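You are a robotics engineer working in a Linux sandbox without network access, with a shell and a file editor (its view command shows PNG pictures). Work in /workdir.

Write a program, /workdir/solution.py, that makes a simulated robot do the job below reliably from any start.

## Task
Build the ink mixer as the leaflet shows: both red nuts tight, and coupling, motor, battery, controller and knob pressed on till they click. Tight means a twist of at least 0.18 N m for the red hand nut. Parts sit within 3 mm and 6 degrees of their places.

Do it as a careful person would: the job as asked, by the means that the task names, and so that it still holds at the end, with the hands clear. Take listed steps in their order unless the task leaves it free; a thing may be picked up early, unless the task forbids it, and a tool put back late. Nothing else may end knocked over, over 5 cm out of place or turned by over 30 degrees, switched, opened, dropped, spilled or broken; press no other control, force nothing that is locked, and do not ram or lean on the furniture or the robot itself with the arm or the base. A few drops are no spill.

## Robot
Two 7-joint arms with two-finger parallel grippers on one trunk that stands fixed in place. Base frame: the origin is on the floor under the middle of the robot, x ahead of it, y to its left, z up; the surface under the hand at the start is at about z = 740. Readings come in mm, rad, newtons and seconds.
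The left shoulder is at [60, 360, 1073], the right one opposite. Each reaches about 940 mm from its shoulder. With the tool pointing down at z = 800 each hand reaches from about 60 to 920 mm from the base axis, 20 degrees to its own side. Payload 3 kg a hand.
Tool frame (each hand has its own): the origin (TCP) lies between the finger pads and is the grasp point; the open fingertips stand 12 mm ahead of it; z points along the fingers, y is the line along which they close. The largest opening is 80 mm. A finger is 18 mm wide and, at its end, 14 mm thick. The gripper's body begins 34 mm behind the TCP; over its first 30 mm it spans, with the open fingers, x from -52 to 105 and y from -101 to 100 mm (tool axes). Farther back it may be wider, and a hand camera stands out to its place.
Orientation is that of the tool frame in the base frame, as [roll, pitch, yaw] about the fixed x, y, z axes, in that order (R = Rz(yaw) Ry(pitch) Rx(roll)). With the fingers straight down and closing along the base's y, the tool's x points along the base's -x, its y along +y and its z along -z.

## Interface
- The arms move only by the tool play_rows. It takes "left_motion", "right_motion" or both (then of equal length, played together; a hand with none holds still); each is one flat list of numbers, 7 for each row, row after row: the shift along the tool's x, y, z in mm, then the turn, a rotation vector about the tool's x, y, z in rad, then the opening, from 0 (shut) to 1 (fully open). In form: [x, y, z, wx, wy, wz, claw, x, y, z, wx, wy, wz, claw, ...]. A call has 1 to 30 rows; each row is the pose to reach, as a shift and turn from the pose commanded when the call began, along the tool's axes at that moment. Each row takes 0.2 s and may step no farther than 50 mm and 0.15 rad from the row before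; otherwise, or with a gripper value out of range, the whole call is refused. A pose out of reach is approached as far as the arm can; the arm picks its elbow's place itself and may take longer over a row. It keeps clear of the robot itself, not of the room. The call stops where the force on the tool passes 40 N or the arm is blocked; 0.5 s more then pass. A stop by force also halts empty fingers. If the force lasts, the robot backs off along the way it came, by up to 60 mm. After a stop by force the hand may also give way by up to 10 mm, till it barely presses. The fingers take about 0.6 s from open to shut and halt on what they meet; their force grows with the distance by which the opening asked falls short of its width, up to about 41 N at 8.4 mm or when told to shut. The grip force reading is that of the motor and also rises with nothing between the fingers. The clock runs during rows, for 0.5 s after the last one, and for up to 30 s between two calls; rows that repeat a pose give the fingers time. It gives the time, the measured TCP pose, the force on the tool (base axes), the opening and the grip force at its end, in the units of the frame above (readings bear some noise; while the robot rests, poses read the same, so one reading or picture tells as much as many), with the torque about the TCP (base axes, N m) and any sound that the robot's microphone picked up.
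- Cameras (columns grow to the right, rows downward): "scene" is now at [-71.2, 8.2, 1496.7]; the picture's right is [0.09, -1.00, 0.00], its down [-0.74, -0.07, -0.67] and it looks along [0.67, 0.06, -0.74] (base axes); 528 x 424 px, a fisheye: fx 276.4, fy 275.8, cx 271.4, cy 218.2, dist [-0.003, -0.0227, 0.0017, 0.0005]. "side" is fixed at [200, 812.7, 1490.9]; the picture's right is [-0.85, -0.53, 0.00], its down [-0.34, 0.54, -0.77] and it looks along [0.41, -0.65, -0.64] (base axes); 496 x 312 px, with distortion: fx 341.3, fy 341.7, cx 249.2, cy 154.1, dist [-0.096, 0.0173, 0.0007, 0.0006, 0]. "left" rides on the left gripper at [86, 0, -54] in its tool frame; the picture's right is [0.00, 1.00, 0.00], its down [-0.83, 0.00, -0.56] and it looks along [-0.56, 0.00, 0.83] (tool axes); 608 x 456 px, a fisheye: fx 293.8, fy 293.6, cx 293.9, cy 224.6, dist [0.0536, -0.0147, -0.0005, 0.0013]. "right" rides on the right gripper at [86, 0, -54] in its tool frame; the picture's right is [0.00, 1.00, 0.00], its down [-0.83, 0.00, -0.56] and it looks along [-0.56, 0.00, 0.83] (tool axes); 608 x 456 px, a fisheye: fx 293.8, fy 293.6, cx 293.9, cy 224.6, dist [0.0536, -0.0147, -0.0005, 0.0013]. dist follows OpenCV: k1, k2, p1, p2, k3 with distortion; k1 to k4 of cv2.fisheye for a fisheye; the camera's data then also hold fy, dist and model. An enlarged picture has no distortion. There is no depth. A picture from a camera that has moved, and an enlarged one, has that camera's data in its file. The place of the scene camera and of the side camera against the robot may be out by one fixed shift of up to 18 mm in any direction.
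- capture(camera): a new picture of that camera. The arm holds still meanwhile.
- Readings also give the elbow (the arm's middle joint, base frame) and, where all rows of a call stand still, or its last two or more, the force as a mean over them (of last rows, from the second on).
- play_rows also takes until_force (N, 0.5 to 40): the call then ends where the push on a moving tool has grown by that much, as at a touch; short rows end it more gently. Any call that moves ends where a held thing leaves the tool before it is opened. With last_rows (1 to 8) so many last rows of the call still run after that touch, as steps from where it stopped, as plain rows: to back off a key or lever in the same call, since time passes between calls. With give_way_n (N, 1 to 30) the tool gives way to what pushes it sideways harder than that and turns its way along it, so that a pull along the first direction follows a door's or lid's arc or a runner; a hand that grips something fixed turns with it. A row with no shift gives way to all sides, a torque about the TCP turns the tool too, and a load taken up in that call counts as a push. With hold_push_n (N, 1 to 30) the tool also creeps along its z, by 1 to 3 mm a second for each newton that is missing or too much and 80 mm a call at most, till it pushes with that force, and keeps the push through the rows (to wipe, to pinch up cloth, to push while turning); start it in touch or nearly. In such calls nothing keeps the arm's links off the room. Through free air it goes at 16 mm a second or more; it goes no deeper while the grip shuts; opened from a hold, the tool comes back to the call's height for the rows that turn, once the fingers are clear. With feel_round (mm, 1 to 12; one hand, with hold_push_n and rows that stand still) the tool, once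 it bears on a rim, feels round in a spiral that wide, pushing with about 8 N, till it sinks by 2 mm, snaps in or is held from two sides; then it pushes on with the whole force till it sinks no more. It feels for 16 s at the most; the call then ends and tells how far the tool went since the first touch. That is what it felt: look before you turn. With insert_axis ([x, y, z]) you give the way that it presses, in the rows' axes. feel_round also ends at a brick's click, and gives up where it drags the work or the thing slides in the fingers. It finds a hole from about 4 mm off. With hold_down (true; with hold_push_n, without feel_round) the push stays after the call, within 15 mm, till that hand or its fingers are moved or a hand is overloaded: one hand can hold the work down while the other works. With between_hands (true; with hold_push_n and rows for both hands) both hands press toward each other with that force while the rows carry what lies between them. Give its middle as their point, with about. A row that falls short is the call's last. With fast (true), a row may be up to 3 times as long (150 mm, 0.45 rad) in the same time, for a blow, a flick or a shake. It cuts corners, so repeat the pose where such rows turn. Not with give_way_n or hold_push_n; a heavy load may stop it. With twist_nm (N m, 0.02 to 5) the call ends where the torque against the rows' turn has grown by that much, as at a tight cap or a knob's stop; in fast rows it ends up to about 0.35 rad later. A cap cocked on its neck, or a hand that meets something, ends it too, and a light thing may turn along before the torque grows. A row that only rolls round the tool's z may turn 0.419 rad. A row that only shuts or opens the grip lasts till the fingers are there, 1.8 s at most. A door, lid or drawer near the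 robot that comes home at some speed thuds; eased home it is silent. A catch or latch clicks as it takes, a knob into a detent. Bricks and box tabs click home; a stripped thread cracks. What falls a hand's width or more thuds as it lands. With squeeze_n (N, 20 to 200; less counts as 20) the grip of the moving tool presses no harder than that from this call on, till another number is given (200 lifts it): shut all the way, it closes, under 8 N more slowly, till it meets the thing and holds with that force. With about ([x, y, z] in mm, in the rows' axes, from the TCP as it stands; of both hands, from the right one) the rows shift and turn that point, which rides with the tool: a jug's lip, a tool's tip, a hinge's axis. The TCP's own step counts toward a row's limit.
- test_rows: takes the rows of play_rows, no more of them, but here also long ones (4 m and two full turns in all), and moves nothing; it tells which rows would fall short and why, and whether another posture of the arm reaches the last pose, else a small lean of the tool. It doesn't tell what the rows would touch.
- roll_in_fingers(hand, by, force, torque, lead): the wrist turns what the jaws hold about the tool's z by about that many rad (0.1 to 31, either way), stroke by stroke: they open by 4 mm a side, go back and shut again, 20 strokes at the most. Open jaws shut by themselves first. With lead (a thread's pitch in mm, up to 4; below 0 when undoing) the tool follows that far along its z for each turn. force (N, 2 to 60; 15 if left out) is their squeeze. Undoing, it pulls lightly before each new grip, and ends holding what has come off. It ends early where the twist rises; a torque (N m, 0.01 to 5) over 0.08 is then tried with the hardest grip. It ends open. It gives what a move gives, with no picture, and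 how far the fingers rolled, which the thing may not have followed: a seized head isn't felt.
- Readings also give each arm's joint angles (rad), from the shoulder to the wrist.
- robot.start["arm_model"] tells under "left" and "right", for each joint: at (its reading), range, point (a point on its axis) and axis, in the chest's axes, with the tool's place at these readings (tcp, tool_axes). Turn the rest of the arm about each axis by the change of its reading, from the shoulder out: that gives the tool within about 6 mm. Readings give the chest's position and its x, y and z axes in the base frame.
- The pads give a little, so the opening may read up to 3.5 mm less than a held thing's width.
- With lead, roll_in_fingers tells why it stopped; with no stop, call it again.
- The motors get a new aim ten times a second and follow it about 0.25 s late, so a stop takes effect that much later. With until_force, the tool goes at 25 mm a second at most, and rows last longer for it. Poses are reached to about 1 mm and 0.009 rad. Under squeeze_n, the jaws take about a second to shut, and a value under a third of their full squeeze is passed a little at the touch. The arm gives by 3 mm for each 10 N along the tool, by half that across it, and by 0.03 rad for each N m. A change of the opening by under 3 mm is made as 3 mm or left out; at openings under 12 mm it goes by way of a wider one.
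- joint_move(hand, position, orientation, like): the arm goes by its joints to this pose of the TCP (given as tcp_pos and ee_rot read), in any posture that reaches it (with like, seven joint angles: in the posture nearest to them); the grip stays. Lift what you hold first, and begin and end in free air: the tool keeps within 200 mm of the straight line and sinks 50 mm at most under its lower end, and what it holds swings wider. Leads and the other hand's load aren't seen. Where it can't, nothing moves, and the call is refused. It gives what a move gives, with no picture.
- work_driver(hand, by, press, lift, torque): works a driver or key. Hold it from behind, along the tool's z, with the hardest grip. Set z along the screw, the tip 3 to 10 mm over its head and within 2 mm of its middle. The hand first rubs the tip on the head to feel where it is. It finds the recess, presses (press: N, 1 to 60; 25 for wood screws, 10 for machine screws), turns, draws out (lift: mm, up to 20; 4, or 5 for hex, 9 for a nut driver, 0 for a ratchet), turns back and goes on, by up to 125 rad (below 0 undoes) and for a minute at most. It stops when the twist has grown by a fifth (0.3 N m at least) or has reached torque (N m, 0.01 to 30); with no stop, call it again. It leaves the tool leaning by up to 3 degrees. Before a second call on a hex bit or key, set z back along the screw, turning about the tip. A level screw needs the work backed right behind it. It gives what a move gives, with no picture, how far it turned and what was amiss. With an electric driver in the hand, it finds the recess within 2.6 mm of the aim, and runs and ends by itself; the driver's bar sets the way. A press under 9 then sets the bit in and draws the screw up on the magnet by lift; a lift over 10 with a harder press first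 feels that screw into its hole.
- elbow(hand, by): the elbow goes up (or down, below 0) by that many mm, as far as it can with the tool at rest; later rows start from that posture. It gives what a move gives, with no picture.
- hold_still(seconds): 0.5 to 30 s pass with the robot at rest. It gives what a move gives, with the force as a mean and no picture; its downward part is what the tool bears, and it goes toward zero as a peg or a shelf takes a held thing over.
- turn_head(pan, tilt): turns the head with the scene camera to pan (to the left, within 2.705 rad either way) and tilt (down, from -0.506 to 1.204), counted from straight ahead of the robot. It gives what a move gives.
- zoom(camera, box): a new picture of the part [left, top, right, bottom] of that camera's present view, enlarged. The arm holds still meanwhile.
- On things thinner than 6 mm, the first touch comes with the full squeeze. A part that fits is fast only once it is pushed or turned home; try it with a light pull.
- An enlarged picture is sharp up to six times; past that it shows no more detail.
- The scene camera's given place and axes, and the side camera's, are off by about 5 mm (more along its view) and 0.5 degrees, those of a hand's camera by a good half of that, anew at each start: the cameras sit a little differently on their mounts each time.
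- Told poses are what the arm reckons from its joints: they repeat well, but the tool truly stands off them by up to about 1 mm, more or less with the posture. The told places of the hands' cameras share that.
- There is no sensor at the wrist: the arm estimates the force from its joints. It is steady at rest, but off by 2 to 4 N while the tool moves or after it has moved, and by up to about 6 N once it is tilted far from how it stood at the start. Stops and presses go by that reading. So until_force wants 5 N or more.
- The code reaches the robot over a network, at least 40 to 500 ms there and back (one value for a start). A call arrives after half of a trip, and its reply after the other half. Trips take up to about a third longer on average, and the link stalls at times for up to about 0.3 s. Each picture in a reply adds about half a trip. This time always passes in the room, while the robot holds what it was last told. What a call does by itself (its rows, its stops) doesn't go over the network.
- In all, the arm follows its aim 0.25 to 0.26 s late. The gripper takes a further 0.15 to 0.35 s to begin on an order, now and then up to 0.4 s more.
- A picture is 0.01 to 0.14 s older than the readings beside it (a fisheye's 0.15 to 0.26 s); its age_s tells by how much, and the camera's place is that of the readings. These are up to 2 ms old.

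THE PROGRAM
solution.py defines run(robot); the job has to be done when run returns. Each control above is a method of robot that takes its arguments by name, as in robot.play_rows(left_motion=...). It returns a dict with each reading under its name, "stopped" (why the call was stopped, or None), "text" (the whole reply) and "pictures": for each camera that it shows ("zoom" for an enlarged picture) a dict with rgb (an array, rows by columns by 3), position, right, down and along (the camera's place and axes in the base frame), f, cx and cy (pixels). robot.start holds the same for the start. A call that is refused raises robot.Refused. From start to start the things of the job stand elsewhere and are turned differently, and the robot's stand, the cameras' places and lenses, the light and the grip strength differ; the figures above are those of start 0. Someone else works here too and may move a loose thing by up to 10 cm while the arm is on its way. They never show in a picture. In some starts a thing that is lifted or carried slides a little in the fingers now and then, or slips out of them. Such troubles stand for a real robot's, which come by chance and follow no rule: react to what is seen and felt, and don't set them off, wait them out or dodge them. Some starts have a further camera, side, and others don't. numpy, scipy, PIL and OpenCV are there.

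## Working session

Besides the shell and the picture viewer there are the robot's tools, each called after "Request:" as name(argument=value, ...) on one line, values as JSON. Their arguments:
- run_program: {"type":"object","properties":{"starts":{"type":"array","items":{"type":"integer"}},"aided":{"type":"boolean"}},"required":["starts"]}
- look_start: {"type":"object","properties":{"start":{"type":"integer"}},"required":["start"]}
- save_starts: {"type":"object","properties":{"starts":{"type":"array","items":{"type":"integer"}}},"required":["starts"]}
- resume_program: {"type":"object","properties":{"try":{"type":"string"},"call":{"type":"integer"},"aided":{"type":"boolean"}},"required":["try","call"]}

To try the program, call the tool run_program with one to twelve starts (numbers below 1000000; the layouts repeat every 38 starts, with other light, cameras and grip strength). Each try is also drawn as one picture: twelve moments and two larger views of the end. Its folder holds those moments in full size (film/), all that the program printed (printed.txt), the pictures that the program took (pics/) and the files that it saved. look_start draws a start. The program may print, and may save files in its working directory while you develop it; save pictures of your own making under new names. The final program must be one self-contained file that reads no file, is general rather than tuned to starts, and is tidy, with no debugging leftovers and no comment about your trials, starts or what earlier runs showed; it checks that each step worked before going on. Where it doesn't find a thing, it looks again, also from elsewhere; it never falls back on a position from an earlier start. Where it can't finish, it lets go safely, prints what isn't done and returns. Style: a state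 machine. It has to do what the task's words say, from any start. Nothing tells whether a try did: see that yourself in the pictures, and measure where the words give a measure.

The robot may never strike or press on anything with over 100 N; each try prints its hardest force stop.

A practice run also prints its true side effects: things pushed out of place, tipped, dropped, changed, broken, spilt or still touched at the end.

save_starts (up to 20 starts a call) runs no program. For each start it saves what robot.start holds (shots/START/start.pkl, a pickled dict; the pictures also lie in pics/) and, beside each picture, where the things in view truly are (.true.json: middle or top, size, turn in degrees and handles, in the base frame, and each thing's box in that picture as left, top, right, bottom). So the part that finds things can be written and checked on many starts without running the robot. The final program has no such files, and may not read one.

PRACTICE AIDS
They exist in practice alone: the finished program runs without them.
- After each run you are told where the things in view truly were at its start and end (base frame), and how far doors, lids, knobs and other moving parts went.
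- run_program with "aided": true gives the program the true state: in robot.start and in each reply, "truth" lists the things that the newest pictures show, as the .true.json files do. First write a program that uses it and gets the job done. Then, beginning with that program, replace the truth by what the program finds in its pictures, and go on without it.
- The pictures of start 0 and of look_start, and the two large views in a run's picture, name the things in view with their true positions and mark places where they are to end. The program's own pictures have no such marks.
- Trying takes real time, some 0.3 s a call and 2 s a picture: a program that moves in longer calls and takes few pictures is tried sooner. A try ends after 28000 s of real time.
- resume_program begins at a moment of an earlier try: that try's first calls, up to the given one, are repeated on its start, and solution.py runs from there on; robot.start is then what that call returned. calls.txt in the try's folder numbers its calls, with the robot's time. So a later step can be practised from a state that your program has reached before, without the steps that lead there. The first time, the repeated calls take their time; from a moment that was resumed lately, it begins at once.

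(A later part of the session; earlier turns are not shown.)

```bash
cd /workdir && cat src/20_vision.py
```

```text
# ------------------------------------------------------------------ pictures and fitting

class Camera:
    """What is learnt about a camera: its true place against its told one, and how it shows grey."""

    def __init__(self):
        self.mount, self.grey = np.eye(4), np.zeros(2, np.float32)


class Picture:
    """One picture. blinds are the (shape, frame) of the hand's parts in it."""

    PAD = 60

    def __init__(self, data, camera, blinds=()):
        self.rgb = np.asarray(data["rgb"])
        axes = np.column_stack([data["right"], data["down"], data["along"]])
        self.told = pose(data["position"], Rotation.from_matrix(axes).as_matrix())
        self.camera, self.blinds = camera, list(blinds)
        self.focal = np.array([data["f"], data.get("fy", data["f"])], float)
        self.middle = np.array([data["cx"], data["cy"]], float)
        self.fisheye = np.array(data["dist"][:4], np.float32) if data.get("model") == "fisheye" else None
        self.levels, self.votes = {}, {}

    @property
    def frame(self):
        return self.told @ self.camera.mount

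    @property
    def eye(self):
        return self.frame[:3, 3]

    def bend(self, angle):
        if self.fisheye is None:
            return np.tan(np.minimum(angle, 1.5))
        return angle * (1 + angle ** 2 * np.polyval(self.fisheye[::-1], angle ** 2))

    def pixels(self, points):
        frame, focal, middle = (each.astype(np.result_type(points, np.float32)) for each in (self.frame, self.focal, self.middle))
        x, y, z = (frame[:3, :3].T @ (points.reshape(-1, 3).T - frame[:3, 3:])).reshape(3, *points.shape[:-1])
        off = np.sqrt(x * x + y * y) + 1e-9
        stretch = self.bend(np.arctan2(off, z)) / off
        return np.stack([middle[0] + focal[0] * stretch * x, middle[1] + focal[1] * stretch * y], -1)

    def rays(self, pixels):
        flat = (np.asarray(pixels, float) - self.middle) / self.focal
        angles = np.linspace(0, 1.45, 600)
        angle = np.interp(length(flat), self.bend(angles), angles)[..., None]
        return np.concatenate([unit(flat) * np.sin(angle), np.cos(angle)], -1) @ self.frame[:3, :3].T

    def on_level(self, pixels, z):
        rays = self.rays(pixels)
        return self.eye + rays * (z - self.eye[2]) / np.minimum(rays[..., 2:], -1e-3)

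    def scale(self, point):
        """Pixels for each mm at a point."""
        return self.focal[0] / length(point - self.eye)

    def frames(self, pixels, margin=4):
        inside = ((pixels > margin) & (pixels < np.array(self.rgb.shape[1::-1]) - 1 - margin)).all(-1)
        return inside if self.fisheye is None else inside & (length(pixels - self.middle) < 1.08 * self.focal[0])

    def shows(self, points, others=()):
        """Which points lie in the picture and behind neither a hand nor one of the others."""
        shown = self.frames(self.pixels(points))
        if not shown.any():
            return shown
        middle, eye = points.mean(0), self.eye
        spread = length(points - middle).max()
        for (shape, frame), grow in [(b, 1.5) for b in self.blinds] + [(o, -0.3) for o in others]:
            centre = place(frame, shape.centre)
            nearest = eye + (middle - eye) * np.clip(dot(centre - eye, middle - eye) / dot(middle - eye, middle - eye), 0, 1)
            if length(centre - nearest) < shape.radius + spread:
                shown &= ~shape.hides(local(frame, points), local(frame, eye), grow)
        return shown

    def slopes(self, blur):
        """The colour gradients along columns and rows, scaled to the height of a step."""
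        image = np.log(cv2.GaussianBlur(self.rgb.astype(np.float32), (0, 0), blur) + 40) * (0.5 + blur)
        return [cv2.Sobel(image, cv2.CV_32F, x, 1 - x, scale=0.125) for x in (1, 0)]

    def strength(self, pixels, across, blur):
        """How strong an edge runs through each pixel, square to the direction across."""
        blur, where, unity = half_octave(blur), pixels.astype(np.float32), np.float32(2 ** 13)
        if blur not in self.levels:
            self.levels[blur] = [(unity * slope).astype(np.int16) for slope in self.slopes(blur)]
        x, y = (cv2.remap(s, where, None, cv2.INTER_LINEAR, borderMode=cv2.BORDER_REPLICATE) / unity for s in self.levels[blur])
        c, s = across[..., :1].astype(np.float32), across[..., 1:].astype(np.float32)
        return np.maximum(length(c * x + s * y) - length(c * y - s * x), 0)

    @cached_property
    def clear(self):
        """A mask of the pixels that show the room."""
        rows, columns = self.rgb.shape[:2]
        pixels = np.mgrid[2:columns:4, 2:rows:4].T
        points = self.eye + 200 * self.rays(pixels.reshape(-1, 2))
        return cv2.resize(self.shows(points).reshape(pixels.shape[:2]).astype(np.uint8), (columns, rows)) > 0

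    @cached_property
    def ratios(self):
        logs = np.log(cv2.GaussianBlur(self.rgb.astype(np.float32), (0, 0), 1.0) + 5)
        return logs[..., :2] - logs[..., 1:]

    def likeness(self, tint, pixels=None):
        """How well pixels bear a tint, paled by glare or not, from 0 to 1."""
        tints = (self.ratios if pixels is None else sample(self.ratios, pixels)) - self.camera.grey
        depth = np.clip(dot(tints, tint) / (tint @ tint + 1e-9), 0.6, 1.5)
        return np.exp(-0.5 * (length(tints - depth[..., None] * tint) / (0.08 + 0.1 * length(tint) * depth)) ** 2)

    def say(self, points):
        """How much the picture counts at some points, by their nearness."""
        return np.clip((self.scale(points) - 0.45) / 0.4, 0, 1)

    def ballot(self, image):
        """Values from 0 to 1 as votes for or against, with a blank margin and none where the room is hidden."""
        return np.pad(((image - 0.4) * 100).astype(np.int8) * self.clear, self.PAD)

    def edge_votes(self, spread):
        """For eight directions, whether an edge runs that way within some pixels of each pixel."""
        if spread not in self.votes:
            x, y = self.slopes(half_octave(spread / 2.5))
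            xx, xy, yy = dot(x, x), dot(x, y), dot(y, y)
            disc = cv2.getStructuringElement(cv2.MORPH_ELLIPSE, (2 * int(spread * 0.6) + 1,) * 2)
            layers = []
            for angle in np.arange(8) * np.pi / 8:
                along = np.float32(np.cos(2 * angle)) * (xx - yy) / 2 + np.float32(np.sin(2 * angle)) * xy
                step = np.maximum(np.sqrt(np.abs((xx + yy) / 2 - along)) - 1.5 * np.sqrt(np.abs((xx + yy) / 2 + along)), 0) ** 2
                layers.append(self.ballot(cv2.GaussianBlur(cv2.dilate(step / (step + 0.05 ** 2), disc), (0, 0), spread / 2.5)))
            self.votes[spread] = np.array(layers)
        return self.votes[spread]


def half_octave(blur):
    return 2 ** (round(2 * np.log2(max(blur, 1))) / 2)


def sample(image, pixels):
    return cv2.remap(image, pixels.reshape(1, -1, 2).astype(np.float32), None, cv2.INTER_LINEAR)[0]


class Trace:
    """A shape's edge points in one picture, and the picture's edges within reach of each."""

    FAINT = 0.022

    def __init__(self, picture, shape, frame, reach, others):
        points, along, contour = shape.edges(local(frame, picture.eye))
        points, along = place(frame, points), along @ frame[:3, :3].T
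        across = np.cross(along, unit(points - picture.eye))
        keep = picture.shows(points, others) & (length(across) > 0.25)
        self.picture, self.points, self.across = picture, points[keep], unit(across[keep])
        self.extent = length(across[keep]) * shape.spacing
        self.contour = contour[keep]
        if len(self.points):
            self.search(along[keep], reach)

    def search(self, along, reach):
        picture = self.picture
        pixels = picture.pixels(self.points)
        normal = unit((picture.pixels(self.points + along) - pixels)[:, ::-1] * (1, -1))
        scale = dot(picture.pixels(self.points + self.across) - pixels, normal)
        normal, scale = normal * np.sign(scale)[:, None], np.abs(scale)
        self.grain = 1 / np.median(scale)
        span = max(reach / self.grain, 3)
        blur = max(1.0, span / 14)
        offsets = np.linspace(-span, span, 2 * int(span / (0.7 * blur)) + 3)
        line = pixels[:, None] + normal[:, None] * offsets[:, None]
        profile = picture.strength(line, normal[:, None], blur)
        before, here, after = profile[:, :-2], profile[:, 1:-1], profile[:, 2:]
        peak = (here > before) & (here >= after)
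        exact = 0.5 * (after - before) / np.maximum(2 * here - before - after, 1e-9)
        self.offsets = (offsets[1:-1] + np.where(peak, exact, 0) * (offsets[1] - offsets[0])) / scale[:, None]
        self.heights = np.where(peak, here ** 2 / (here ** 2 + self.FAINT ** 2), 0) * (0.5 + 0.5 * here / (here.max(1, keepdims=True) + 1e-9))

    def match(self, moved, width):
        """Where the edges pull points that have moved across by some mm, and how surely."""
        width = max(width, 0.8 * self.grain)
        pull = self.heights * np.exp(-0.5 * ((self.offsets - moved[:, None]) / width) ** 2)
        return dot(pull, self.offsets) / (pull.sum(1) + 1e-9), pull.max(1)


class Fit:
    """A pose, the share of its edges that the pictures bear out, and the evidence in mm of edge."""

    def __init__(self, frame, share=0.0, evidence=-np.inf, extent=0.0):
        self.frame, self.share, self.evidence, self.extent = frame, share, evidence, extent
        self.colour, self.views = 0.6, 0.0

    @property
    def score(self):
        return self.share * (0.6 + 0.4 * self.colour) * self.views / (self.views + 0.6)


FREE = (30, 30, 30, 0.6, 0.6, 0.6)
FLAT = (30, 30, 4, 0.002, 0.002, 0.6)
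ON_TABLE = (30, 30, 0.3, 0.001, 0.001, 0.6)


def settle(traces, levers, reach, trust, stiffness, gone, damping):
    """The step that lays traces on the pictures' edges, against a spring already stretched by gone."""
    step = np.zeros(len(gone))
    for width in reach * np.array([0.6, 0.5, 0.4, 0.3, 0.25, 0.2, 0.2]):
        system, pull = stiffness + damping, damping @ step - stiffness @ gone
        for trace, lever in zip(traces, levers):
            aim, sure = trace.match(lever @ step, width)
            weight = trust * sure * trace.extent * np.where(trace.contour, 1, 0.4) / max(width, trace.grain) ** 2
            system, pull = system + (lever.T * weight) @ lever, pull + lever.T @ (weight * aim)
        step = np.linalg.solve(system, pull)
    return step


def fit(shape, frame, pictures, reaches=(4, 1.5, 0.8), freedom=FREE, others=(), axes=np.eye(3)):
    """Moves a shape till its edges lie on those of the pictures.

    reaches are the search widths of the rounds; freedom is how far the pose may be off,
    along and about the axes.
    """
    stiffness = np.kron(np.eye(2), axes) / np.array(freedom, float) ** 2 @ np.kron(np.eye(2), axes.T)
    gone = np.zeros(6)
    for reach in reaches:
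        traces = [t for t in (Trace(p, shape, frame, reach, others) for p in pictures) if len(t.points)]
        if not traces:
            return Fit(frame)
        pivot = place(frame, shape.centre)
        levers = [np.c_[t.across, np.cross(t.points - pivot, t.across)] for t in traces]
        damping = np.diag(np.r_[np.ones(3) * 0.05, np.ones(3) * shape.radius ** 2] / reach ** 2)
        step = settle(traces, levers, reach, 0.2, stiffness, gone, damping)
        frame, gone = nudged(frame, step, pivot), gone + step
    sure = np.concatenate([t.match(lever @ step, 0.4)[1] for t, lever in zip(traces, levers)])
    extent = np.concatenate([t.extent * np.where(t.contour, 1, 0.5) for t in traces])
    return Fit(frame, dot(sure, extent) / extent.sum(), dot(sure - 0.4, extent), extent.sum())


def calibrate(things, pictures, reaches):
    """Fits the cameras' mounts together with the poses of some (shape, frame) that stand on the table."""
    cameras, frames = list(dict.fromkeys(p.camera for p in pictures)), [frame for _, frame in things]
    stiffness = np.diag(1 / np.array(ON_TABLE * len(things) + (3, 3, 3, 0.006, 0.006, 0.006) * len(cameras)) ** 2)
    gone = np.zeros(len(stiffness))
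    for reach in reaches:
        traces, levers = [], []
        pivots = [place(frame, shape.centre) for (shape, _), frame in zip(things, frames)]
        for index, picture in product(range(len(things)), pictures):
            trace = Trace(picture, things[index][0], frames[index], reach, ())
            if len(trace.points):
                lever = np.zeros((len(trace.points), len(things) + len(cameras), 6))
                lever[:, index] = np.c_[trace.across, np.cross(trace.points - pivots[index], trace.across)]
                across, points = trace.across @ picture.frame[:3, :3], local(picture.frame, trace.points)
                lever[:, len(things) + cameras.index(picture.camera)] = -np.c_[across, np.cross(points, across)]
                traces.append(trace)
                levers.append(lever.reshape(len(lever), -1))
        step = settle(traces, levers, reach, 0.03, stiffness, gone, np.zeros_like(stiffness))
        gone, steps = gone + step, step.reshape(-1, 6)
        frames = [nudged(*each) for each in zip(frames, steps, pivots)]
        for camera, change in zip(cameras, steps[len(things):]):
            camera.mount = camera.mount @ pose(change[:3], rotation_of(change[3:]))
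    return frames


def poll(kind, frames, offsets, picture, spread, votes, voters):
    """Adds to votes what a picture says of each pose at each offset, and to voters how much of a say it has."""
    shape, pad = kind.shape, picture.PAD
    centres = frames[:, :3, :3] @ shape.centre + frames[:, :3, 3]
    middles, weights = picture.pixels(centres), picture.say(centres)
    chosen = np.flatnonzero(picture.frames(middles, -0.5 * shape.radius) & (weights > 0))
    if not len(chosen):
        return
    layers = picture.edge_votes(int(np.clip(2 ** round(np.log2(spread * np.median(picture.scale(centres[chosen])))), 2, 16)))
    if kind.tint is not None:
        layers = np.concatenate([layers, picture.ballot(picture.likeness(kind.tint))[None]])
    rows, columns = layers.shape[1:]
    clear = np.pad(picture.clear, pad)
    for some in np.array_split(chosen, 1 + len(chosen) * len(offsets) // 6000):
        turned, origins = frames[some, :3, :3].transpose(0, 2, 1), frames[some, None, :3, 3]
        sketch = shape.sketches[((turned @ (picture.eye - centres[some])[..., None])[..., 0] @ SIGHTS.T).argmax(1)]
        points = sketch[..., :3] @ turned + origins
        pixels = picture.pixels(points)
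        layer = np.rint(heading(picture.pixels(points + sketch[..., 3:] @ turned) - pixels) * 8 / np.pi).astype(int) % 8
        if kind.tint is not None:
            pixels = np.concatenate([pixels, picture.pixels(shape.inside.astype(np.float32) @ turned + origins)], 1)
            layer = np.c_[layer, np.full((len(some), len(shape.inside)), 8)]
        x, y = np.moveaxis(np.rint(pixels + pad).clip(0, (columns - 1, rows - 1)).astype(int), -1, 0)
        drift = picture.pixels(centres[some, None] + np.eye(3)) - middles[some, None]
        moves = (np.rint(offsets @ drift) @ (1, columns)).astype(np.intp)
        places = ((layer * rows + y) * columns + x)[:, :, None] + moves[:, None]
        votes[some] += layers.take(places, mode="clip").sum(1, dtype=np.int16) * (weights[some, None] / 100 / x.shape[1])
        voters[some] += clear[y, x].mean(1) * weights[some]


def tinted_spots(kind, spots, pictures):
    """The spots near which most pictures show the kind's tint."""
    votes = np.zeros(len(spots))
    for picture in pictures:
        near = cv2.dilate(cv2.blur(picture.likeness(kind.tint) * picture.clear, (5, 5)), np.ones((41, 41)))
        points = spots + 10 * UP
        votes += (sample(near, picture.pixels(points)) - 0.4) * picture.shows(points) * picture.say(points)
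    return spots[votes > 0]


def search(kind, stances, spots, step, pictures):
    """Tries the stances on a grid of 6 x 6 steps round each spot. Gives poses, the likeliest first."""
    frames = np.repeat(stances[None].astype(np.float32), len(spots), 0)
    frames[..., :3, 3] += spots[:, None]
    frames = frames.reshape(-1, 4, 4)
    offsets = (np.mgrid[:6, :6, :1].reshape(3, -1).T - (2.5, 2.5, 0)) * step
    votes, voters = np.zeros((len(frames), len(offsets)), np.float32), np.full(len(frames), 0.7)
    for picture in pictures:
        poll(kind, frames, offsets, picture, 0.7 * step, votes, voters)
    frames[:, :3, 3] += offsets[votes.argmax(1)]
    return frames[np.argsort(-votes.max(1) / voters)[:20000]].astype(float)


def middles(kind, frames):
    return frames[..., :3, :3] @ kind.shape.centre + frames[..., :3, 3]


def places(kind, frames, count, apart):
    """Groups poses round the first few of them that lie some mm apart."""
    groups = []
    while len(frames) and len(groups) < count:
        near = length((middles(kind, frames) - middles(kind, frames[0]))[:, :2]) < apart
        groups.append(frames[near])
        frames = frames[~near]
    return groups


def appraise(kind, frame, pictures, others=(), **options):
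    """Fits a pose and scores it by its edges, its colour and how well it is seen."""
    pictures = [p for p in pictures if p.say(middles(kind, frame)) > 0.2]
    result = fit(kind.shape, frame, pictures, others=others, **options)
    if kind.reversible and result.frame[2, 2] < 0:
        result.frame = result.frame @ kind.spun("x", np.pi)
    if result.extent:
        inside = place(result.frame, kind.shape.inside)
        shown = np.array([p.shows(inside, others) * p.say(inside) for p in pictures])
        result.views = shown.mean(1).sum()
        if kind.tint is not None:
            result.colour = (shown * [p.likeness(kind.tint, p.pixels(inside)) for p in pictures]).sum() / (shown.sum() + 1)
    return result


def identify(kind, frames, count, pictures, others=(), **options):
    """Fits the first few differently turned poses of one place, the best first."""
    fits = []
    while len(frames) and len(fits) < count:
        fits.append(appraise(kind, frames[0], pictures, others, **options))
        frames = frames[kind.angle(frames, frames[0]) > 0.6]
    return sorted(fits, key=lambda each: -each.evidence)
```

```bash
cd /workdir && cat src/25_bench.py
```

```text
# ------------------------------------------------------------------ the bench

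BALL = 65.0


class Thing:
    """Something on the table. frame is None while its place is unknown.

    not_at are the places where a close look didn't find it.
    """

    def __init__(self, name, frame=None):
        self.name, self.kind, self.frame = name, KINDS[name], frame
        self.shape, self.fitted, self.not_at = self.kind.shape, False, []

    @property
    def middle(self):
        return place(self.frame, self.shape.centre)

    @property
    def points(self):
        return place(self.frame, self.shape.points)


class Relief:
    """A map of heights over the table."""

    CELL, CORNER, SIZE = 2.0, np.array([150.0, -800.0]), (500, 900)

    def __init__(self, heights):
        self.heights = heights

    @classmethod
    def cells(cls, points):
        cells = ((points[..., :2] - cls.CORNER) / cls.CELL).astype(int)
        return cells[..., 0].clip(0, cls.SIZE[0] - 1), cells[..., 1].clip(0, cls.SIZE[1] - 1)

    @classmethod
    def grid(cls, step):
        """Points on the table, step mm apart."""
        x, y = np.mgrid[step / 2:cls.SIZE[0] * cls.CELL:step, step / 2:cls.SIZE[1] * cls.CELL:step]
        return np.dstack([x + cls.CORNER[0], y + cls.CORNER[1], np.full(x.shape, TABLE)])

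    @classmethod
    def depths(cls, mask):
        """A map of how far each cell lies inside a mask."""
        return cls(cls.CELL * cv2.distanceTransform(mask.astype(np.uint8), cv2.DIST_L2, 3))

    def at(self, points):
        return self.heights[self.cells(points)]

    def grown(self, margin):
        size = 2 * int(round(margin / self.CELL)) + 1
        return Relief(cv2.dilate(self.heights, cv2.getStructuringElement(cv2.MORPH_ELLIPSE, (size, size))))

    @cached_property
    def under_ball(self):
        """How high the centre of a ball on the relief is, on a coarser grid."""
        x, y = np.mgrid[-8:9, -8:9] * 4 * self.CELL
        squares = BALL ** 2 - x ** 2 - y ** 2
        coarse = cv2.dilate(self.heights, np.ones((9, 9), np.uint8))[2::4, 2::4]
        return grey_dilation(coarse, footprint=squares > 0, structure=np.sqrt(np.abs(squares)))

    def ball_room(self, centres):
        """For each set of balls, how far it stays above the relief."""
        x, y = self.cells(centres)
        return (centres[..., 2] - self.under_ball[x // 4, y // 4]).min(-1)

    def room(self, frames, points):
        """For each frame, how far the points that ride with it stay above the relief."""
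        rooms = []
        for some in np.array_split(frames.astype(np.float32), 1 + len(frames) * len(points) // 500000):
            placed = points.astype(np.float32) @ some[:, :3, :3].transpose(0, 2, 1) + some[:, None, :3, 3]
            rooms.append((placed[..., 2] - self.at(placed)).min(1))
        return np.concatenate(rooms)


class Bench:
    """What is known about the table and the things on it."""

    WOOD = np.array([0.18, 0.22], np.float32)

    def __init__(self, parts):
        self.stand, self.parts, self.fixtures = Thing("stand", np.eye(4)), parts, []
        self.clutter = np.full(Relief.SIZE, TABLE, np.float32)
        self.top = np.ones(Relief.SIZE, bool)

    def things(self, *without):
        return [t for t in (self.stand, *self.fixtures, *self.parts) if t.frame is not None and t not in without]

    def loose(self, *without):
        return [part for part in self.parts if part.frame is not None and not part.fitted and part not in without]

    def others(self, *without):
        """The things that may hide others, as (shape, frame)."""
        return [(t.shape, t.frame) for t in self.things(*without) if t.name != "board"]

    def relief(self, *without):
        heights = self.clutter.copy()
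        for thing in self.things(*without):
            points = place(thing.frame, thing.shape.skin)
            np.maximum.at(heights, Relief.cells(points), points[:, 2].astype(np.float32))
        return Relief(heights)

    def spots(self, step, *without):
        """Places where a thing may lie, on each level that is near."""
        grid = Relief.grid(step).reshape(-1, 3)
        grid = grid[cv2.erode(self.top.astype(np.uint8), np.ones((15, 15), np.uint8))[Relief.cells(grid)] > 0]
        heights = self.relief(*self.loose(), *without).heights
        square = np.ones((int(1.5 * step / Relief.CELL),) * 2, np.uint8)
        level = cv2.morphologyEx(heights, cv2.MORPH_OPEN, np.ones((9, 9), np.uint8))
        low, high = (Relief(each(level, square)).at(grid) for each in (cv2.erode, cv2.dilate))
        return np.vstack([np.c_[grid[:, :2], low], np.c_[grid[:, :2], high][high > low + 3]])

    def read_survey(self, pictures):
        """Calibrates the cameras and maps everything that the pictures of a survey show."""
        cameras = list(dict.fromkeys(picture.camera for picture in pictures))
        for camera in cameras:
            ratios = [p.ratios[p.clear][::7] for p in pictures if p.camera is camera]
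            camera.grey = np.median(np.vstack(ratios), 0) - self.WOOD
        if not self.find_mixer(pictures):
            return False
        self.map_clutter(pictures)
        self.find_boards(pictures)
        self.find_parts([part for part in self.parts if not part.fitted], pictures)
        return True

    def find_mixer(self, pictures):
        """Searches for the stand, which is nearly the same from both ends. Tells whether it is in the pictures."""
        kind, grid = self.stand.kind, Relief.grid(48).reshape(-1, 3)
        guesses = search(kind, kind.stances(LEVEL, 12), tinted_spots(kind, grid, pictures), 8, pictures)
        return self.tune([guess @ turn("z", angle) for guess in guesses[:1] for angle in (0, np.pi)], pictures, (12, 8, 5, 3, 1.5))

    def tune(self, guesses, pictures, reaches):
        """Calibrates cameras on the mixer, from the best of some guesses at its pose. Tells whether it is there."""
        cameras, group = list(dict.fromkeys(picture.camera for picture in pictures)), self.group
        before, trials = [camera.mount for camera in cameras], []
        for guess in guesses:
            frame = calibrate([(group, guess)], pictures, reaches)[0]
            trials.append((fit(group, frame, pictures, reaches[-1:], ON_TABLE), [camera.mount for camera in cameras]))
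            for camera, mount in zip(cameras, before):
                camera.mount = mount
        best, mounts = max(trials, key=lambda trial: trial[0].share, default=(Fit(None), before))
        if best.share < 0.5:
            return False
        self.shift_mixer(best.frame @ inverse(self.stand.frame))
        for camera, mount in zip(cameras, mounts):
            camera.mount = mount
        return True

    def map_clutter(self, pictures):
        """Marks the table's top, and raises a mound over each large patch that isn't wood."""
        step = 5
        grid = Relief.grid(step)
        points, wood, say = grid.reshape(-1, 3), 0, 0
        for picture in pictures:
            tints = cv2.remap(picture.ratios, picture.pixels(grid).astype(np.float32), None, cv2.INTER_LINEAR)
            weight = (picture.shows(points) * (picture.scale(points) - 0.3).clip(0) ** 2).reshape(grid.shape[:2])
            wood, say = wood + weight * (length(tints - picture.camera.grey - self.WOOD) < 0.125), say + weight
        bare = cv2.blur(wood / (say + 1e-6), (3, 3)) > 0.45
        bare |= self.stand.shape.distance(local(self.stand.frame, grid + 5 * UP)) < 15
        foreign = cv2.morphologyEx((~bare).astype(np.uint8), cv2.MORPH_OPEN, np.ones((90 // step,) * 2, np.uint8))
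        front = int(np.median(bare.argmax(0)[bare.any(0)]))
        top = foreign == 0
        top[:front] = False
        foreign[:front + 3] = 0
        depth = step * cv2.distanceTransform(foreign * (say > 0.002), cv2.DIST_L2, 3)
        size = Relief.SIZE[::-1]
        self.clutter = cv2.resize(TABLE + np.minimum(3 * depth, 270), size)
        self.top = cv2.resize(top.astype(np.uint8), size, interpolation=cv2.INTER_NEAREST) > 0

    def fit_boards(self, spots, yaw, pictures):
        """Fits of the low boards that the parts come on, round the two likeliest spots."""
        kind = KINDS["board"]
        stances = np.array([turn("z", yaw + angle) for angle in np.radians(np.arange(-12, 13, 1.5))])
        return [max((appraise(kind, each[0], pictures, self.others(), reaches=(8, 4, 1.5), freedom=ON_TABLE)
                     for each in places(kind, group, 4, 8)), key=lambda each: each.share)
                for group in places(kind, search(kind, stances, spots, 4, pictures), 2, 290)]

    def note_boards(self, frames):
        """Sets the boards level on the table. The left one carries two pegs."""
        frames = [shift(*frame[:2, 3], TABLE) @ turn("z", heading(frame[:3, 0])) for frame in frames]
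        self.fixtures = [Thing("board", frame) for frame in frames] + [Thing("pegs", frame) for frame in frames if frame[1, 3] > 150]

    def find_boards(self, pictures):
        """Finds the boards, and calibrates the cameras on them and the mixer together."""
        self.fixtures, shape = [], KINDS["board"].shape
        boards = [(shape, each.frame) for each in self.fit_boards(self.spots(24, self.stand), 0, pictures) if each.share > 0.3]
        stand, *frames = calibrate([(self.group, self.stand.frame), *boards], pictures, (8, 5, 3, 1.5))
        self.shift_mixer(stand @ inverse(self.stand.frame))
        self.note_boards(frame for frame in frames if fit(shape, frame, pictures, (1.5,), ON_TABLE, self.others()).share > 0.45)

    def track_boards(self, pictures):
        """Follows boards that have been pushed."""
        grid, frames = Relief.grid(24).reshape(-1, 3), []
        for board in (thing for thing in self.fixtures if thing.name == "board"):
            still = appraise(board.kind, board.frame, pictures, self.others(), reaches=(1.5,), freedom=ON_TABLE)
            moved = self.fit_boards(grid[length(grid - board.middle) < 120], heading(board.frame[:3, 0]), pictures)[0]
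            frames.append(moved.frame if moved.share > 0.5 and moved.evidence > max(still.evidence, 0) + 80 else board.frame)
        self.note_boards(frames)

    def find_parts(self, parts, pictures, propped=None):
        """Gives each part the best of the poses found for its kind that no other thing has taken. One kind may be propped up."""
        for part in parts:
            part.frame = None
        spots, offers = self.spots(24), []
        spots = spots[sum(picture.shows(spots) * picture.say(spots) for picture in pictures) > 0.6]
        for name in dict.fromkeys(part.name for part in parts):
            kind = KINDS[name]
            near = spots if kind.tint is None else tinted_spots(kind, spots, pictures)
            guesses = search(kind, kind.stances(kind.rests + kind.leans * (kind is propped), 6), near, 4, pictures)
            for group in places(kind, guesses, 5, 20 + kind.shape.radius / 4):
                found = identify(kind, group, 3, pictures, reaches=(6, 3, 1.5))[0]
                if self.top[Relief.cells(place(found.frame, kind.shape.points))].mean() > 0.9:
                    offers.append((found, name))
        for found, name in sorted(offers, key=lambda offer: -offer[0].score):
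            part = next((part for part in parts if part.name == name and part.frame is None), None)
            if part and found.score > 0.22 and not self.taken(part, found.frame):
                part.frame = found.frame

    def review(self, lost, pictures):
        """Looks for a lost part, and for all other loose ones that aren't where they were."""
        self.track_boards(pictures)
        moved = [lost]
        for part in self.parts:
            if part is not lost and not part.fitted:
                seen = Fit(None) if part.frame is None else appraise(part.kind, part.frame, pictures, self.others(part, lost))
                if part.frame is None or seen.views > 1.5 and seen.share < 0.35:
                    moved.append(part)
        self.find_parts(moved, pictures, lost.kind)

    def taken(self, thing, frame):
        """Whether a pose would put a thing into another, or where it was seen not to be."""
        if any(length(spot - place(frame, thing.shape.centre)) < 12 for spot in thing.not_at):
            return True
        for other in self.things(thing, *self.fixtures):
            for a, b in (((thing.shape, frame), (other.shape, other.frame)), ((other.shape, other.frame), (thing.shape, frame))):
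                if (b[0].distance(local(b[1], place(a[1], a[0].inside))) < -1).mean() > 0.2:
                    return True
            if length(other.middle - place(frame, thing.shape.centre)) < 15:
                return True
        return False

    def recognise(self, part, pictures):
        """The best pose for a part near where it is expected, and the best one turned otherwise."""
        kind, others, reaches = part.kind, self.others(part), (5, 2.5, 1.2, 0.7)
        spots = self.spots(18, part)
        spots = spots[length((spots - part.middle)[:, :2]) < 26]
        spots = np.unique(np.vstack([spots, *(spots * (1, 1, 0) + level * UP for level in (TABLE, BOARD))]), axis=0)
        fits = [appraise(kind, part.frame, pictures, others, reaches=reaches)]
        for rests in (kind.rests, kind.leans):
            fits += identify(kind, search(kind, kind.stances(rests, 4), spots, 3, pictures), 5, pictures, others, reaches=reaches)
            best = max(fits, key=lambda each: each.evidence)
            if best.score > 0.42:
                break
        fits += [appraise(kind, best.frame @ kind.spun(*twin), pictures, others, reaches=reaches)
                 for twin in (("x", np.pi), ("y", np.pi), ("z", kind.period / 2))]
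        fits.sort(key=lambda each: -each.evidence)
        best = fits[0]
        if lean(best.frame) * kind.shape.radius < 1:
            best = appraise(kind, upright(best.frame, middles(kind, best.frame)), pictures, others, reaches=(1.2, 0.7), freedom=FLAT)
        rivals = [each for each in fits if kind.angle(each.frame, best.frame) > 0.6]
        return best, rivals[0] if rivals else Fit(None)

    @property
    def mixer(self):
        return [self.stand] + [part for part in self.parts if part.fitted]

    @property
    def group(self):
        return Group([(thing.shape, thing.frame) for thing in self.mixer])

    def shift_mixer(self, change):
        for thing in self.mixer:
            thing.frame = change @ thing.frame

    def track_mixer(self, pictures, reaches=(4, 2, 1, 0.7), turns=(0,), doubted=()):
        """Refits the stand, which may have turned, with all on it that isn't doubted. Tells whether the pictures bear it out."""
        level, members = upright(self.stand.frame, self.stand.middle), [thing for thing in self.mixer if thing not in doubted]
        group = Group([(thing.shape, thing.frame) for thing in members])
        found = max((fit(group, level @ turn("z", angle), pictures, reaches, (30, 30, 3, 0.004, 0.004, 0.3), self.others(*members))
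                     for angle in turns), key=lambda each: each.share)
        if found.share > 0.47:
            self.shift_mixer(found.frame @ inverse(self.stand.frame))
        return found.share > 0.47
```

```bash
cd /workdir && cp -r src /tmp/src_before && awk 'length > 120 {print FILENAME":"FNR": "$0}' src/*.py; head -30 runs/035_start148/calls.txt | cut -c1-200; grep -n roll_in runs/035_start148/calls.txt | cut -c1-250; which black ruff flake8 pyflakes pycodestyle; python3 -c "import black" 
```

```text
src/10_shapes.py:134:                 sum((other.distance(point + step) < 0 for other in solids if other is not solid), np.zeros(len(rows))) > 0
src/15_parts.py:10:     rests are the ways in which it can lie, as (tilt, turn about its axis) in degrees; leans those where it is propped up.
src/15_parts.py:70:     bush=Kind(Shape(Solid(27.7, (7.9, 17), hole=13), Solid(17.8, (0, 7.9), hole=13)), (0.3, 0.9), 0, ((0, 0), (60, 0), (180, 0))),
src/15_parts.py:74:                      *[Solid(48, z) for z in ((32, 50.1), (50.3, 55.4), (55.6, 60.7), (60.9, 66), (66.2, 79))], spacing=2.5),
src/15_parts.py:76:     battery=Kind(Shape(Solid((50, 30), (0, 36), bevel=1), Solid((46, 26), (36, 40), bevel=1), spacing=2), (-0.78, 0.53), 180, BOX),
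src/15_parts.py:77:     controller=Kind(Shape(Solid((40, 30), (0, 22), bevel=1), Solid(6.5, (22, 30.6), bevel=1.5)), (-0.43, -0.61), 180, BOX),
src/15_parts.py:143:                        Solid((28, 34), (-100, -43), at=(-41, 0)).skin(8), Solid((48, 36), (-100, -43), at=(84, 0)).skin(8),
src/20_vision.py:40:         frame, focal, middle = (each.astype(np.result_type(points, np.float32)) for each in (self.frame, self.focal, self.middle))
src/20_vision.py:73:             nearest = eye + (middle - eye) * np.clip(dot(centre - eye, middle - eye) / dot(middle - eye, middle - eye), 0, 1)
src/20_vision.py:88:         x, y = (cv2.remap(s, where, None, cv2.INTER_LINEAR, borderMode=cv2.BORDER_REPLICATE) / unity for s in self.levels[blur])
src/20_vision.py:128:                 step = np.maximum(np.sqrt(np.abs((xx + yy) / 2 - along)) - 1.5 * np.sqrt(np.abs((xx + yy) / 2 + along)), 0) ** 2
src/20_vision.py:129:                 layers.append(self.ballot(cv2.GaussianBlur(cv2.dilate(step / (step + 0.05 ** 2), disc), (0, 0), spread / 2.5)))
src/20_vision.py:174:         self.heights = np.where(peak, here ** 2 / (here ** 2 + self.FAINT ** 2), 0) * (0.5 + 0.5 * here / (here.max(1, keepdims=True) + 1e-9))
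src/20_vision.py:268:     layers = picture.edge_votes(int(np.clip(2 ** round(np.log2(spread * np.median(picture.scale(centres[chosen])))), 2, 16)))
src/20_vision.py:286:         votes[some] += layers.take(places, mode="clip").sum(1, dtype=np.int16) * (weights[some, None] / 100 / x.shape[1])
src/20_vision.py:338:             result.colour = (shown * [p.likeness(kind.tint, p.pixels(inside)) for p in pictures]).sum() / (shown.sum() + 1)
src/25_bench.py:134:         return self.tune([guess @ turn("z", angle) for guess in guesses[:1] for angle in (0, np.pi)], pictures, (12, 8, 5, 3, 1.5))
src/25_bench.py:185:         self.fixtures = [Thing("board", frame) for frame in frames] + [Thing("pegs", frame) for frame in frames if frame[1, 3] > 150]
src/25_bench.py:190:         boards = [(shape, each.frame) for each in self.fit_boards(self.spots(24, self.stand), 0, pictures) if each.share > 0.3]
src/25_bench.py:193:         self.note_boards(frame for frame in frames if fit(shape, frame, pictures, (1.5,), ON_TABLE, self.others()).share > 0.45)
src/25_bench.py:201:             frames.append(moved.frame if moved.share > 0.5 and moved.evidence > max(still.evidence, 0) + 80 else board.frame)
src/25_bench.py:205:         """Gives each part the best of the poses found for its kind that no other thing has taken. One kind may be propped up."""
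src/25_bench.py:229:                 seen = Fit(None) if part.frame is None else appraise(part.kind, part.frame, pictures, self.others(part, lost))
src/25_bench.py:239:             for a, b in (((thing.shape, frame), (other.shape, other.frame)), ((other.shape, other.frame), (thing.shape, frame))):
src/25_bench.py:254:             fits += identify(kind, search(kind, kind.stances(rests, 4), spots, 3, pictures), 5, pictures, others, reaches=reaches)
src/25_bench.py:263:             best = appraise(kind, upright(best.frame, middles(kind, best.frame)), pictures, others, reaches=(1.2, 0.7), freedom=FLAT)
src/25_bench.py:280:         """Refits the stand, which may have turned, with all on it that isn't doubted. Tells whether the pictures bear it out."""
src/25_bench.py:281:         level, members = upright(self.stand.frame, self.stand.middle), [thing for thing in self.mixer if thing not in doubted]
src/25_bench.py:283:         found = max((fit(group, level @ turn("z", angle), pictures, reaches, (30, 30, 3, 0.004, 0.004, 0.3), self.others(*members))
src/30_arm.py:49:             error = np.c_[(targets[:, :3, 3] - tools[:, :3, 3]) / 300, vector_of(targets[:, :3, :3] @ tools[:, :3, :3].transpose(0, 2, 1))]
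src/30_arm.py:51:             ease = -0.3 * ((joints - middle) / half) ** 7 * (1, 1, 1, 0, 1, 1, 0) - 0.1 * joints * (0, 0, 1, 0, 0.3, 0, 0)
src/30_arm.py:76:                          for along, width in ((0, 65), (0.25, 65), (0.5, 45), (0.75, 45), (1, 60)) for aside in (-width, width)], 1)
src/30_arm.py:143:                                     np.maximum(miss - 1, 0) + 2 * (used[:, 4:] ** 8).sum(1) + (np.maximum(wrist[near] - 680, 0) / 100) ** 2
src/40_plan.py:98:                     moves.append((totals[a, b], Move(arm, hold.grasps[a], hold.grip, ends[b] @ inverse(hold.grasps[a]))))
src/40_plan.py:104:         return relief.room(tool[None], hand_skin(opening))[0] > -1 and np.isfinite(arm.burden(tool[None], np.zeros(1), relief)[0])
src/40_plan.py:113:             same = np.abs(wrap(hold.turns - hold.turns[:, None], part.kind.period)) < 0.01 if part.kind.period > 3 else True
src/40_plan.py:133:                 frame = min((pose(rotation=rotation_of(a * grasp[:3, 1])) for a in (angle, -angle)), key=lambda f: tilt_of(f @ grasp))
src/40_plan.py:139:                     if angle < 1 and part.shape.distance(local(upright(frame, foot), place(frame @ grasp, HAND_SKIN))).min() < 4:
src/40_plan.py:148:             move = self.pair(part, range(-180, 180, 6) if now > 0.6 else range(-54, 55, 6), ends_for, np.degrees(leans[0]))
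src/40_plan.py:158:         costs = self.crowding(shift(z=-4) @ tools, np.zeros(len(tools)), HOOK, [around.grown(margin) for margin in (0, 4, 8)])
src/40_plan.py:169:         tools = np.array([tool_at(ring, yaw, pitch) for yaw in np.radians(range(0, 360, 5)) for pitch in np.radians(range(-15, 16, 5))])
src/40_plan.py:170:         costs = self.crowding(tools, tilt_cost(tools), HOOK, [Relief(relief.grown(margin).heights - 10) for margin in (2, 8, 13)])
src/40_plan.py:176:         """The shifts, step by step, that slide the hooked stand within reach of both arms, and how bad its place then is."""
src/40_plan.py:186:             steps = np.where(free, np.minimum(steps, cv2.erode(steps, np.ones((3, 3), np.uint8)) + 1), np.inf).astype(np.float32)
src/45_scout.py:8:     VIEWS = dict(left=((550, 400, 0), (600, 580, -90), (720, 620, -90), (800, 550, -135), (700, 300, -90), (750, 150, 45)),
src/45_scout.py:9:                  right=((550, -150, 0), (600, -300, 90), (720, -300, 90), (800, -300, -45), (650, -50, -90), (650, 100, 135)))
src/45_scout.py:33:                 arm.travel(tool_at((x + aside[0], y + aside[1], TABLE + 240), np.radians(yaw), 0.25), self.bench.relief())
src/45_scout.py:62:         return any([self.bench.tune([stand.frame], self.tour(arm, stand, 3, 170, 0), (5, 3, 1.5, 1, 0.7)) for arm in self.arms[::-1]])
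src/45_scout.py:87:         pictures, on_stand = self.tour(arm, part, 2, 120 + part.shape.radius, 40), inverse(self.bench.stand.frame) @ part.frame
src/45_scout.py:92:         straight = appraise(part.kind, upright(part.frame, part.middle), pictures, others, reaches=reaches, freedom=FLAT)
src/45_scout.py:93:         free = max((appraise(part.kind, shift(z=height) @ part.frame, pictures, others, reaches=reaches) for height in (0, 5, 10)),
src/50_job.py:46:         return length(error[:2]) < 2.6 and abs(error[2]) < 2.2 and askew < 0.09 and (step.fast or step.finish == "leave")
src/50_job.py:68:         left = [step for step in self.steps if not step.part.fitted] or [step for step in self.steps if step.shaken and self.on_top(step)]
src/50_job.py:117:             seen = self.bench.track_mixer([arm.zoom(stand.points, 10)], reaches=(8, 4, 2, 1), turns=np.linspace(-0.3, 0.3, 7))
src/50_job.py:171:         return self.clear(steps[0], way) if steps and self.tries[self.step, "make_room"] > 1 else self.again(self.search, 8)
src/50_job.py:224:         return self.holding and self.arm.travel(self.tool_for(frame), self.bench.relief(self.part), load) and self.holding
src/50_job.py:231:             return fit(part.shape, tool @ hold, [picture], (4, 2, 1, 0.7), freedom, self.bench.others(part), tool[:3, :3])
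src/50_job.py:236:             guesses = product(ups[:1 + (length(ups[0] - ups[1]) > 0.2)], range(0, 25, 3), (0, -0.1, 0.1, -0.2, 0.2), (0, -0.06, 0.06))
src/50_job.py:315:         """Lowers the part to a goal, feeling for the way where it catches, and at least so often. Tells whether it got there."""
1 3.2 s play_rows
2 6.1 s play_rows
3 6.5 s capture
4 11.3 s play_rows
5 11.7 s capture
6 14.4 s play_rows
7 14.8 s capture
8 18.1 s play_rows
9 18.5 s capture
10 22.0 s play_rows
11 22.4 s capture
12 28.6 s play_rows
13 29.0 s capture
14 33.7 s play_rows
15 38.1 s play_rows
16 38.6 s capture
17 43.3 s play_rows
18 43.8 s capture
19 46.5 s play_rows
20 46.9 s capture
21 53.0 s play_rows
22 53.4 s capture
23 57.1 s play_rows
24 57.6 s capture
25 64.8 s play_rows
26 67.5 s play_rows
27 68.0 s capture
28 101.7 s play_rows
29 102.0 s zoom
30 107.9 s play_rows
373:373 1060.2 s roll_in_fingers
374:374 1123.4 s roll_in_fingers
375:375 1149.5 s roll_in_fingers
401:401 1278.2 s roll_in_fingers
402:402 1342.0 s roll_in_fingers
403:403 1380.1 s roll_in_fingerswhich: no black in (/usr/local/sbin:/usr/local/bin:/usr/sbin:/usr/bin:/sbin:/bin)
which: no ruff in (/usr/local/sbin:/usr/local/bin:/usr/sbin:/usr/bin:/sbin:/bin)
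which: no flake8 in (/usr/local/sbin:/usr/local/bin:/usr/sbin:/usr/bin:/sbin:/bin)
which: no pyflakes in (/usr/local/sbin:/usr/local/bin:/usr/sbin:/usr/bin:/sbin:/bin)
which: no pycodestyle in (/usr/local/sbin:/usr/local/bin:/usr/sbin:/usr/bin:/sbin:/bin)
Traceback (most recent call last):
  File "<string>", line 1, in <module>
    import black
ModuleNotFoundError: No module named 'black'
```

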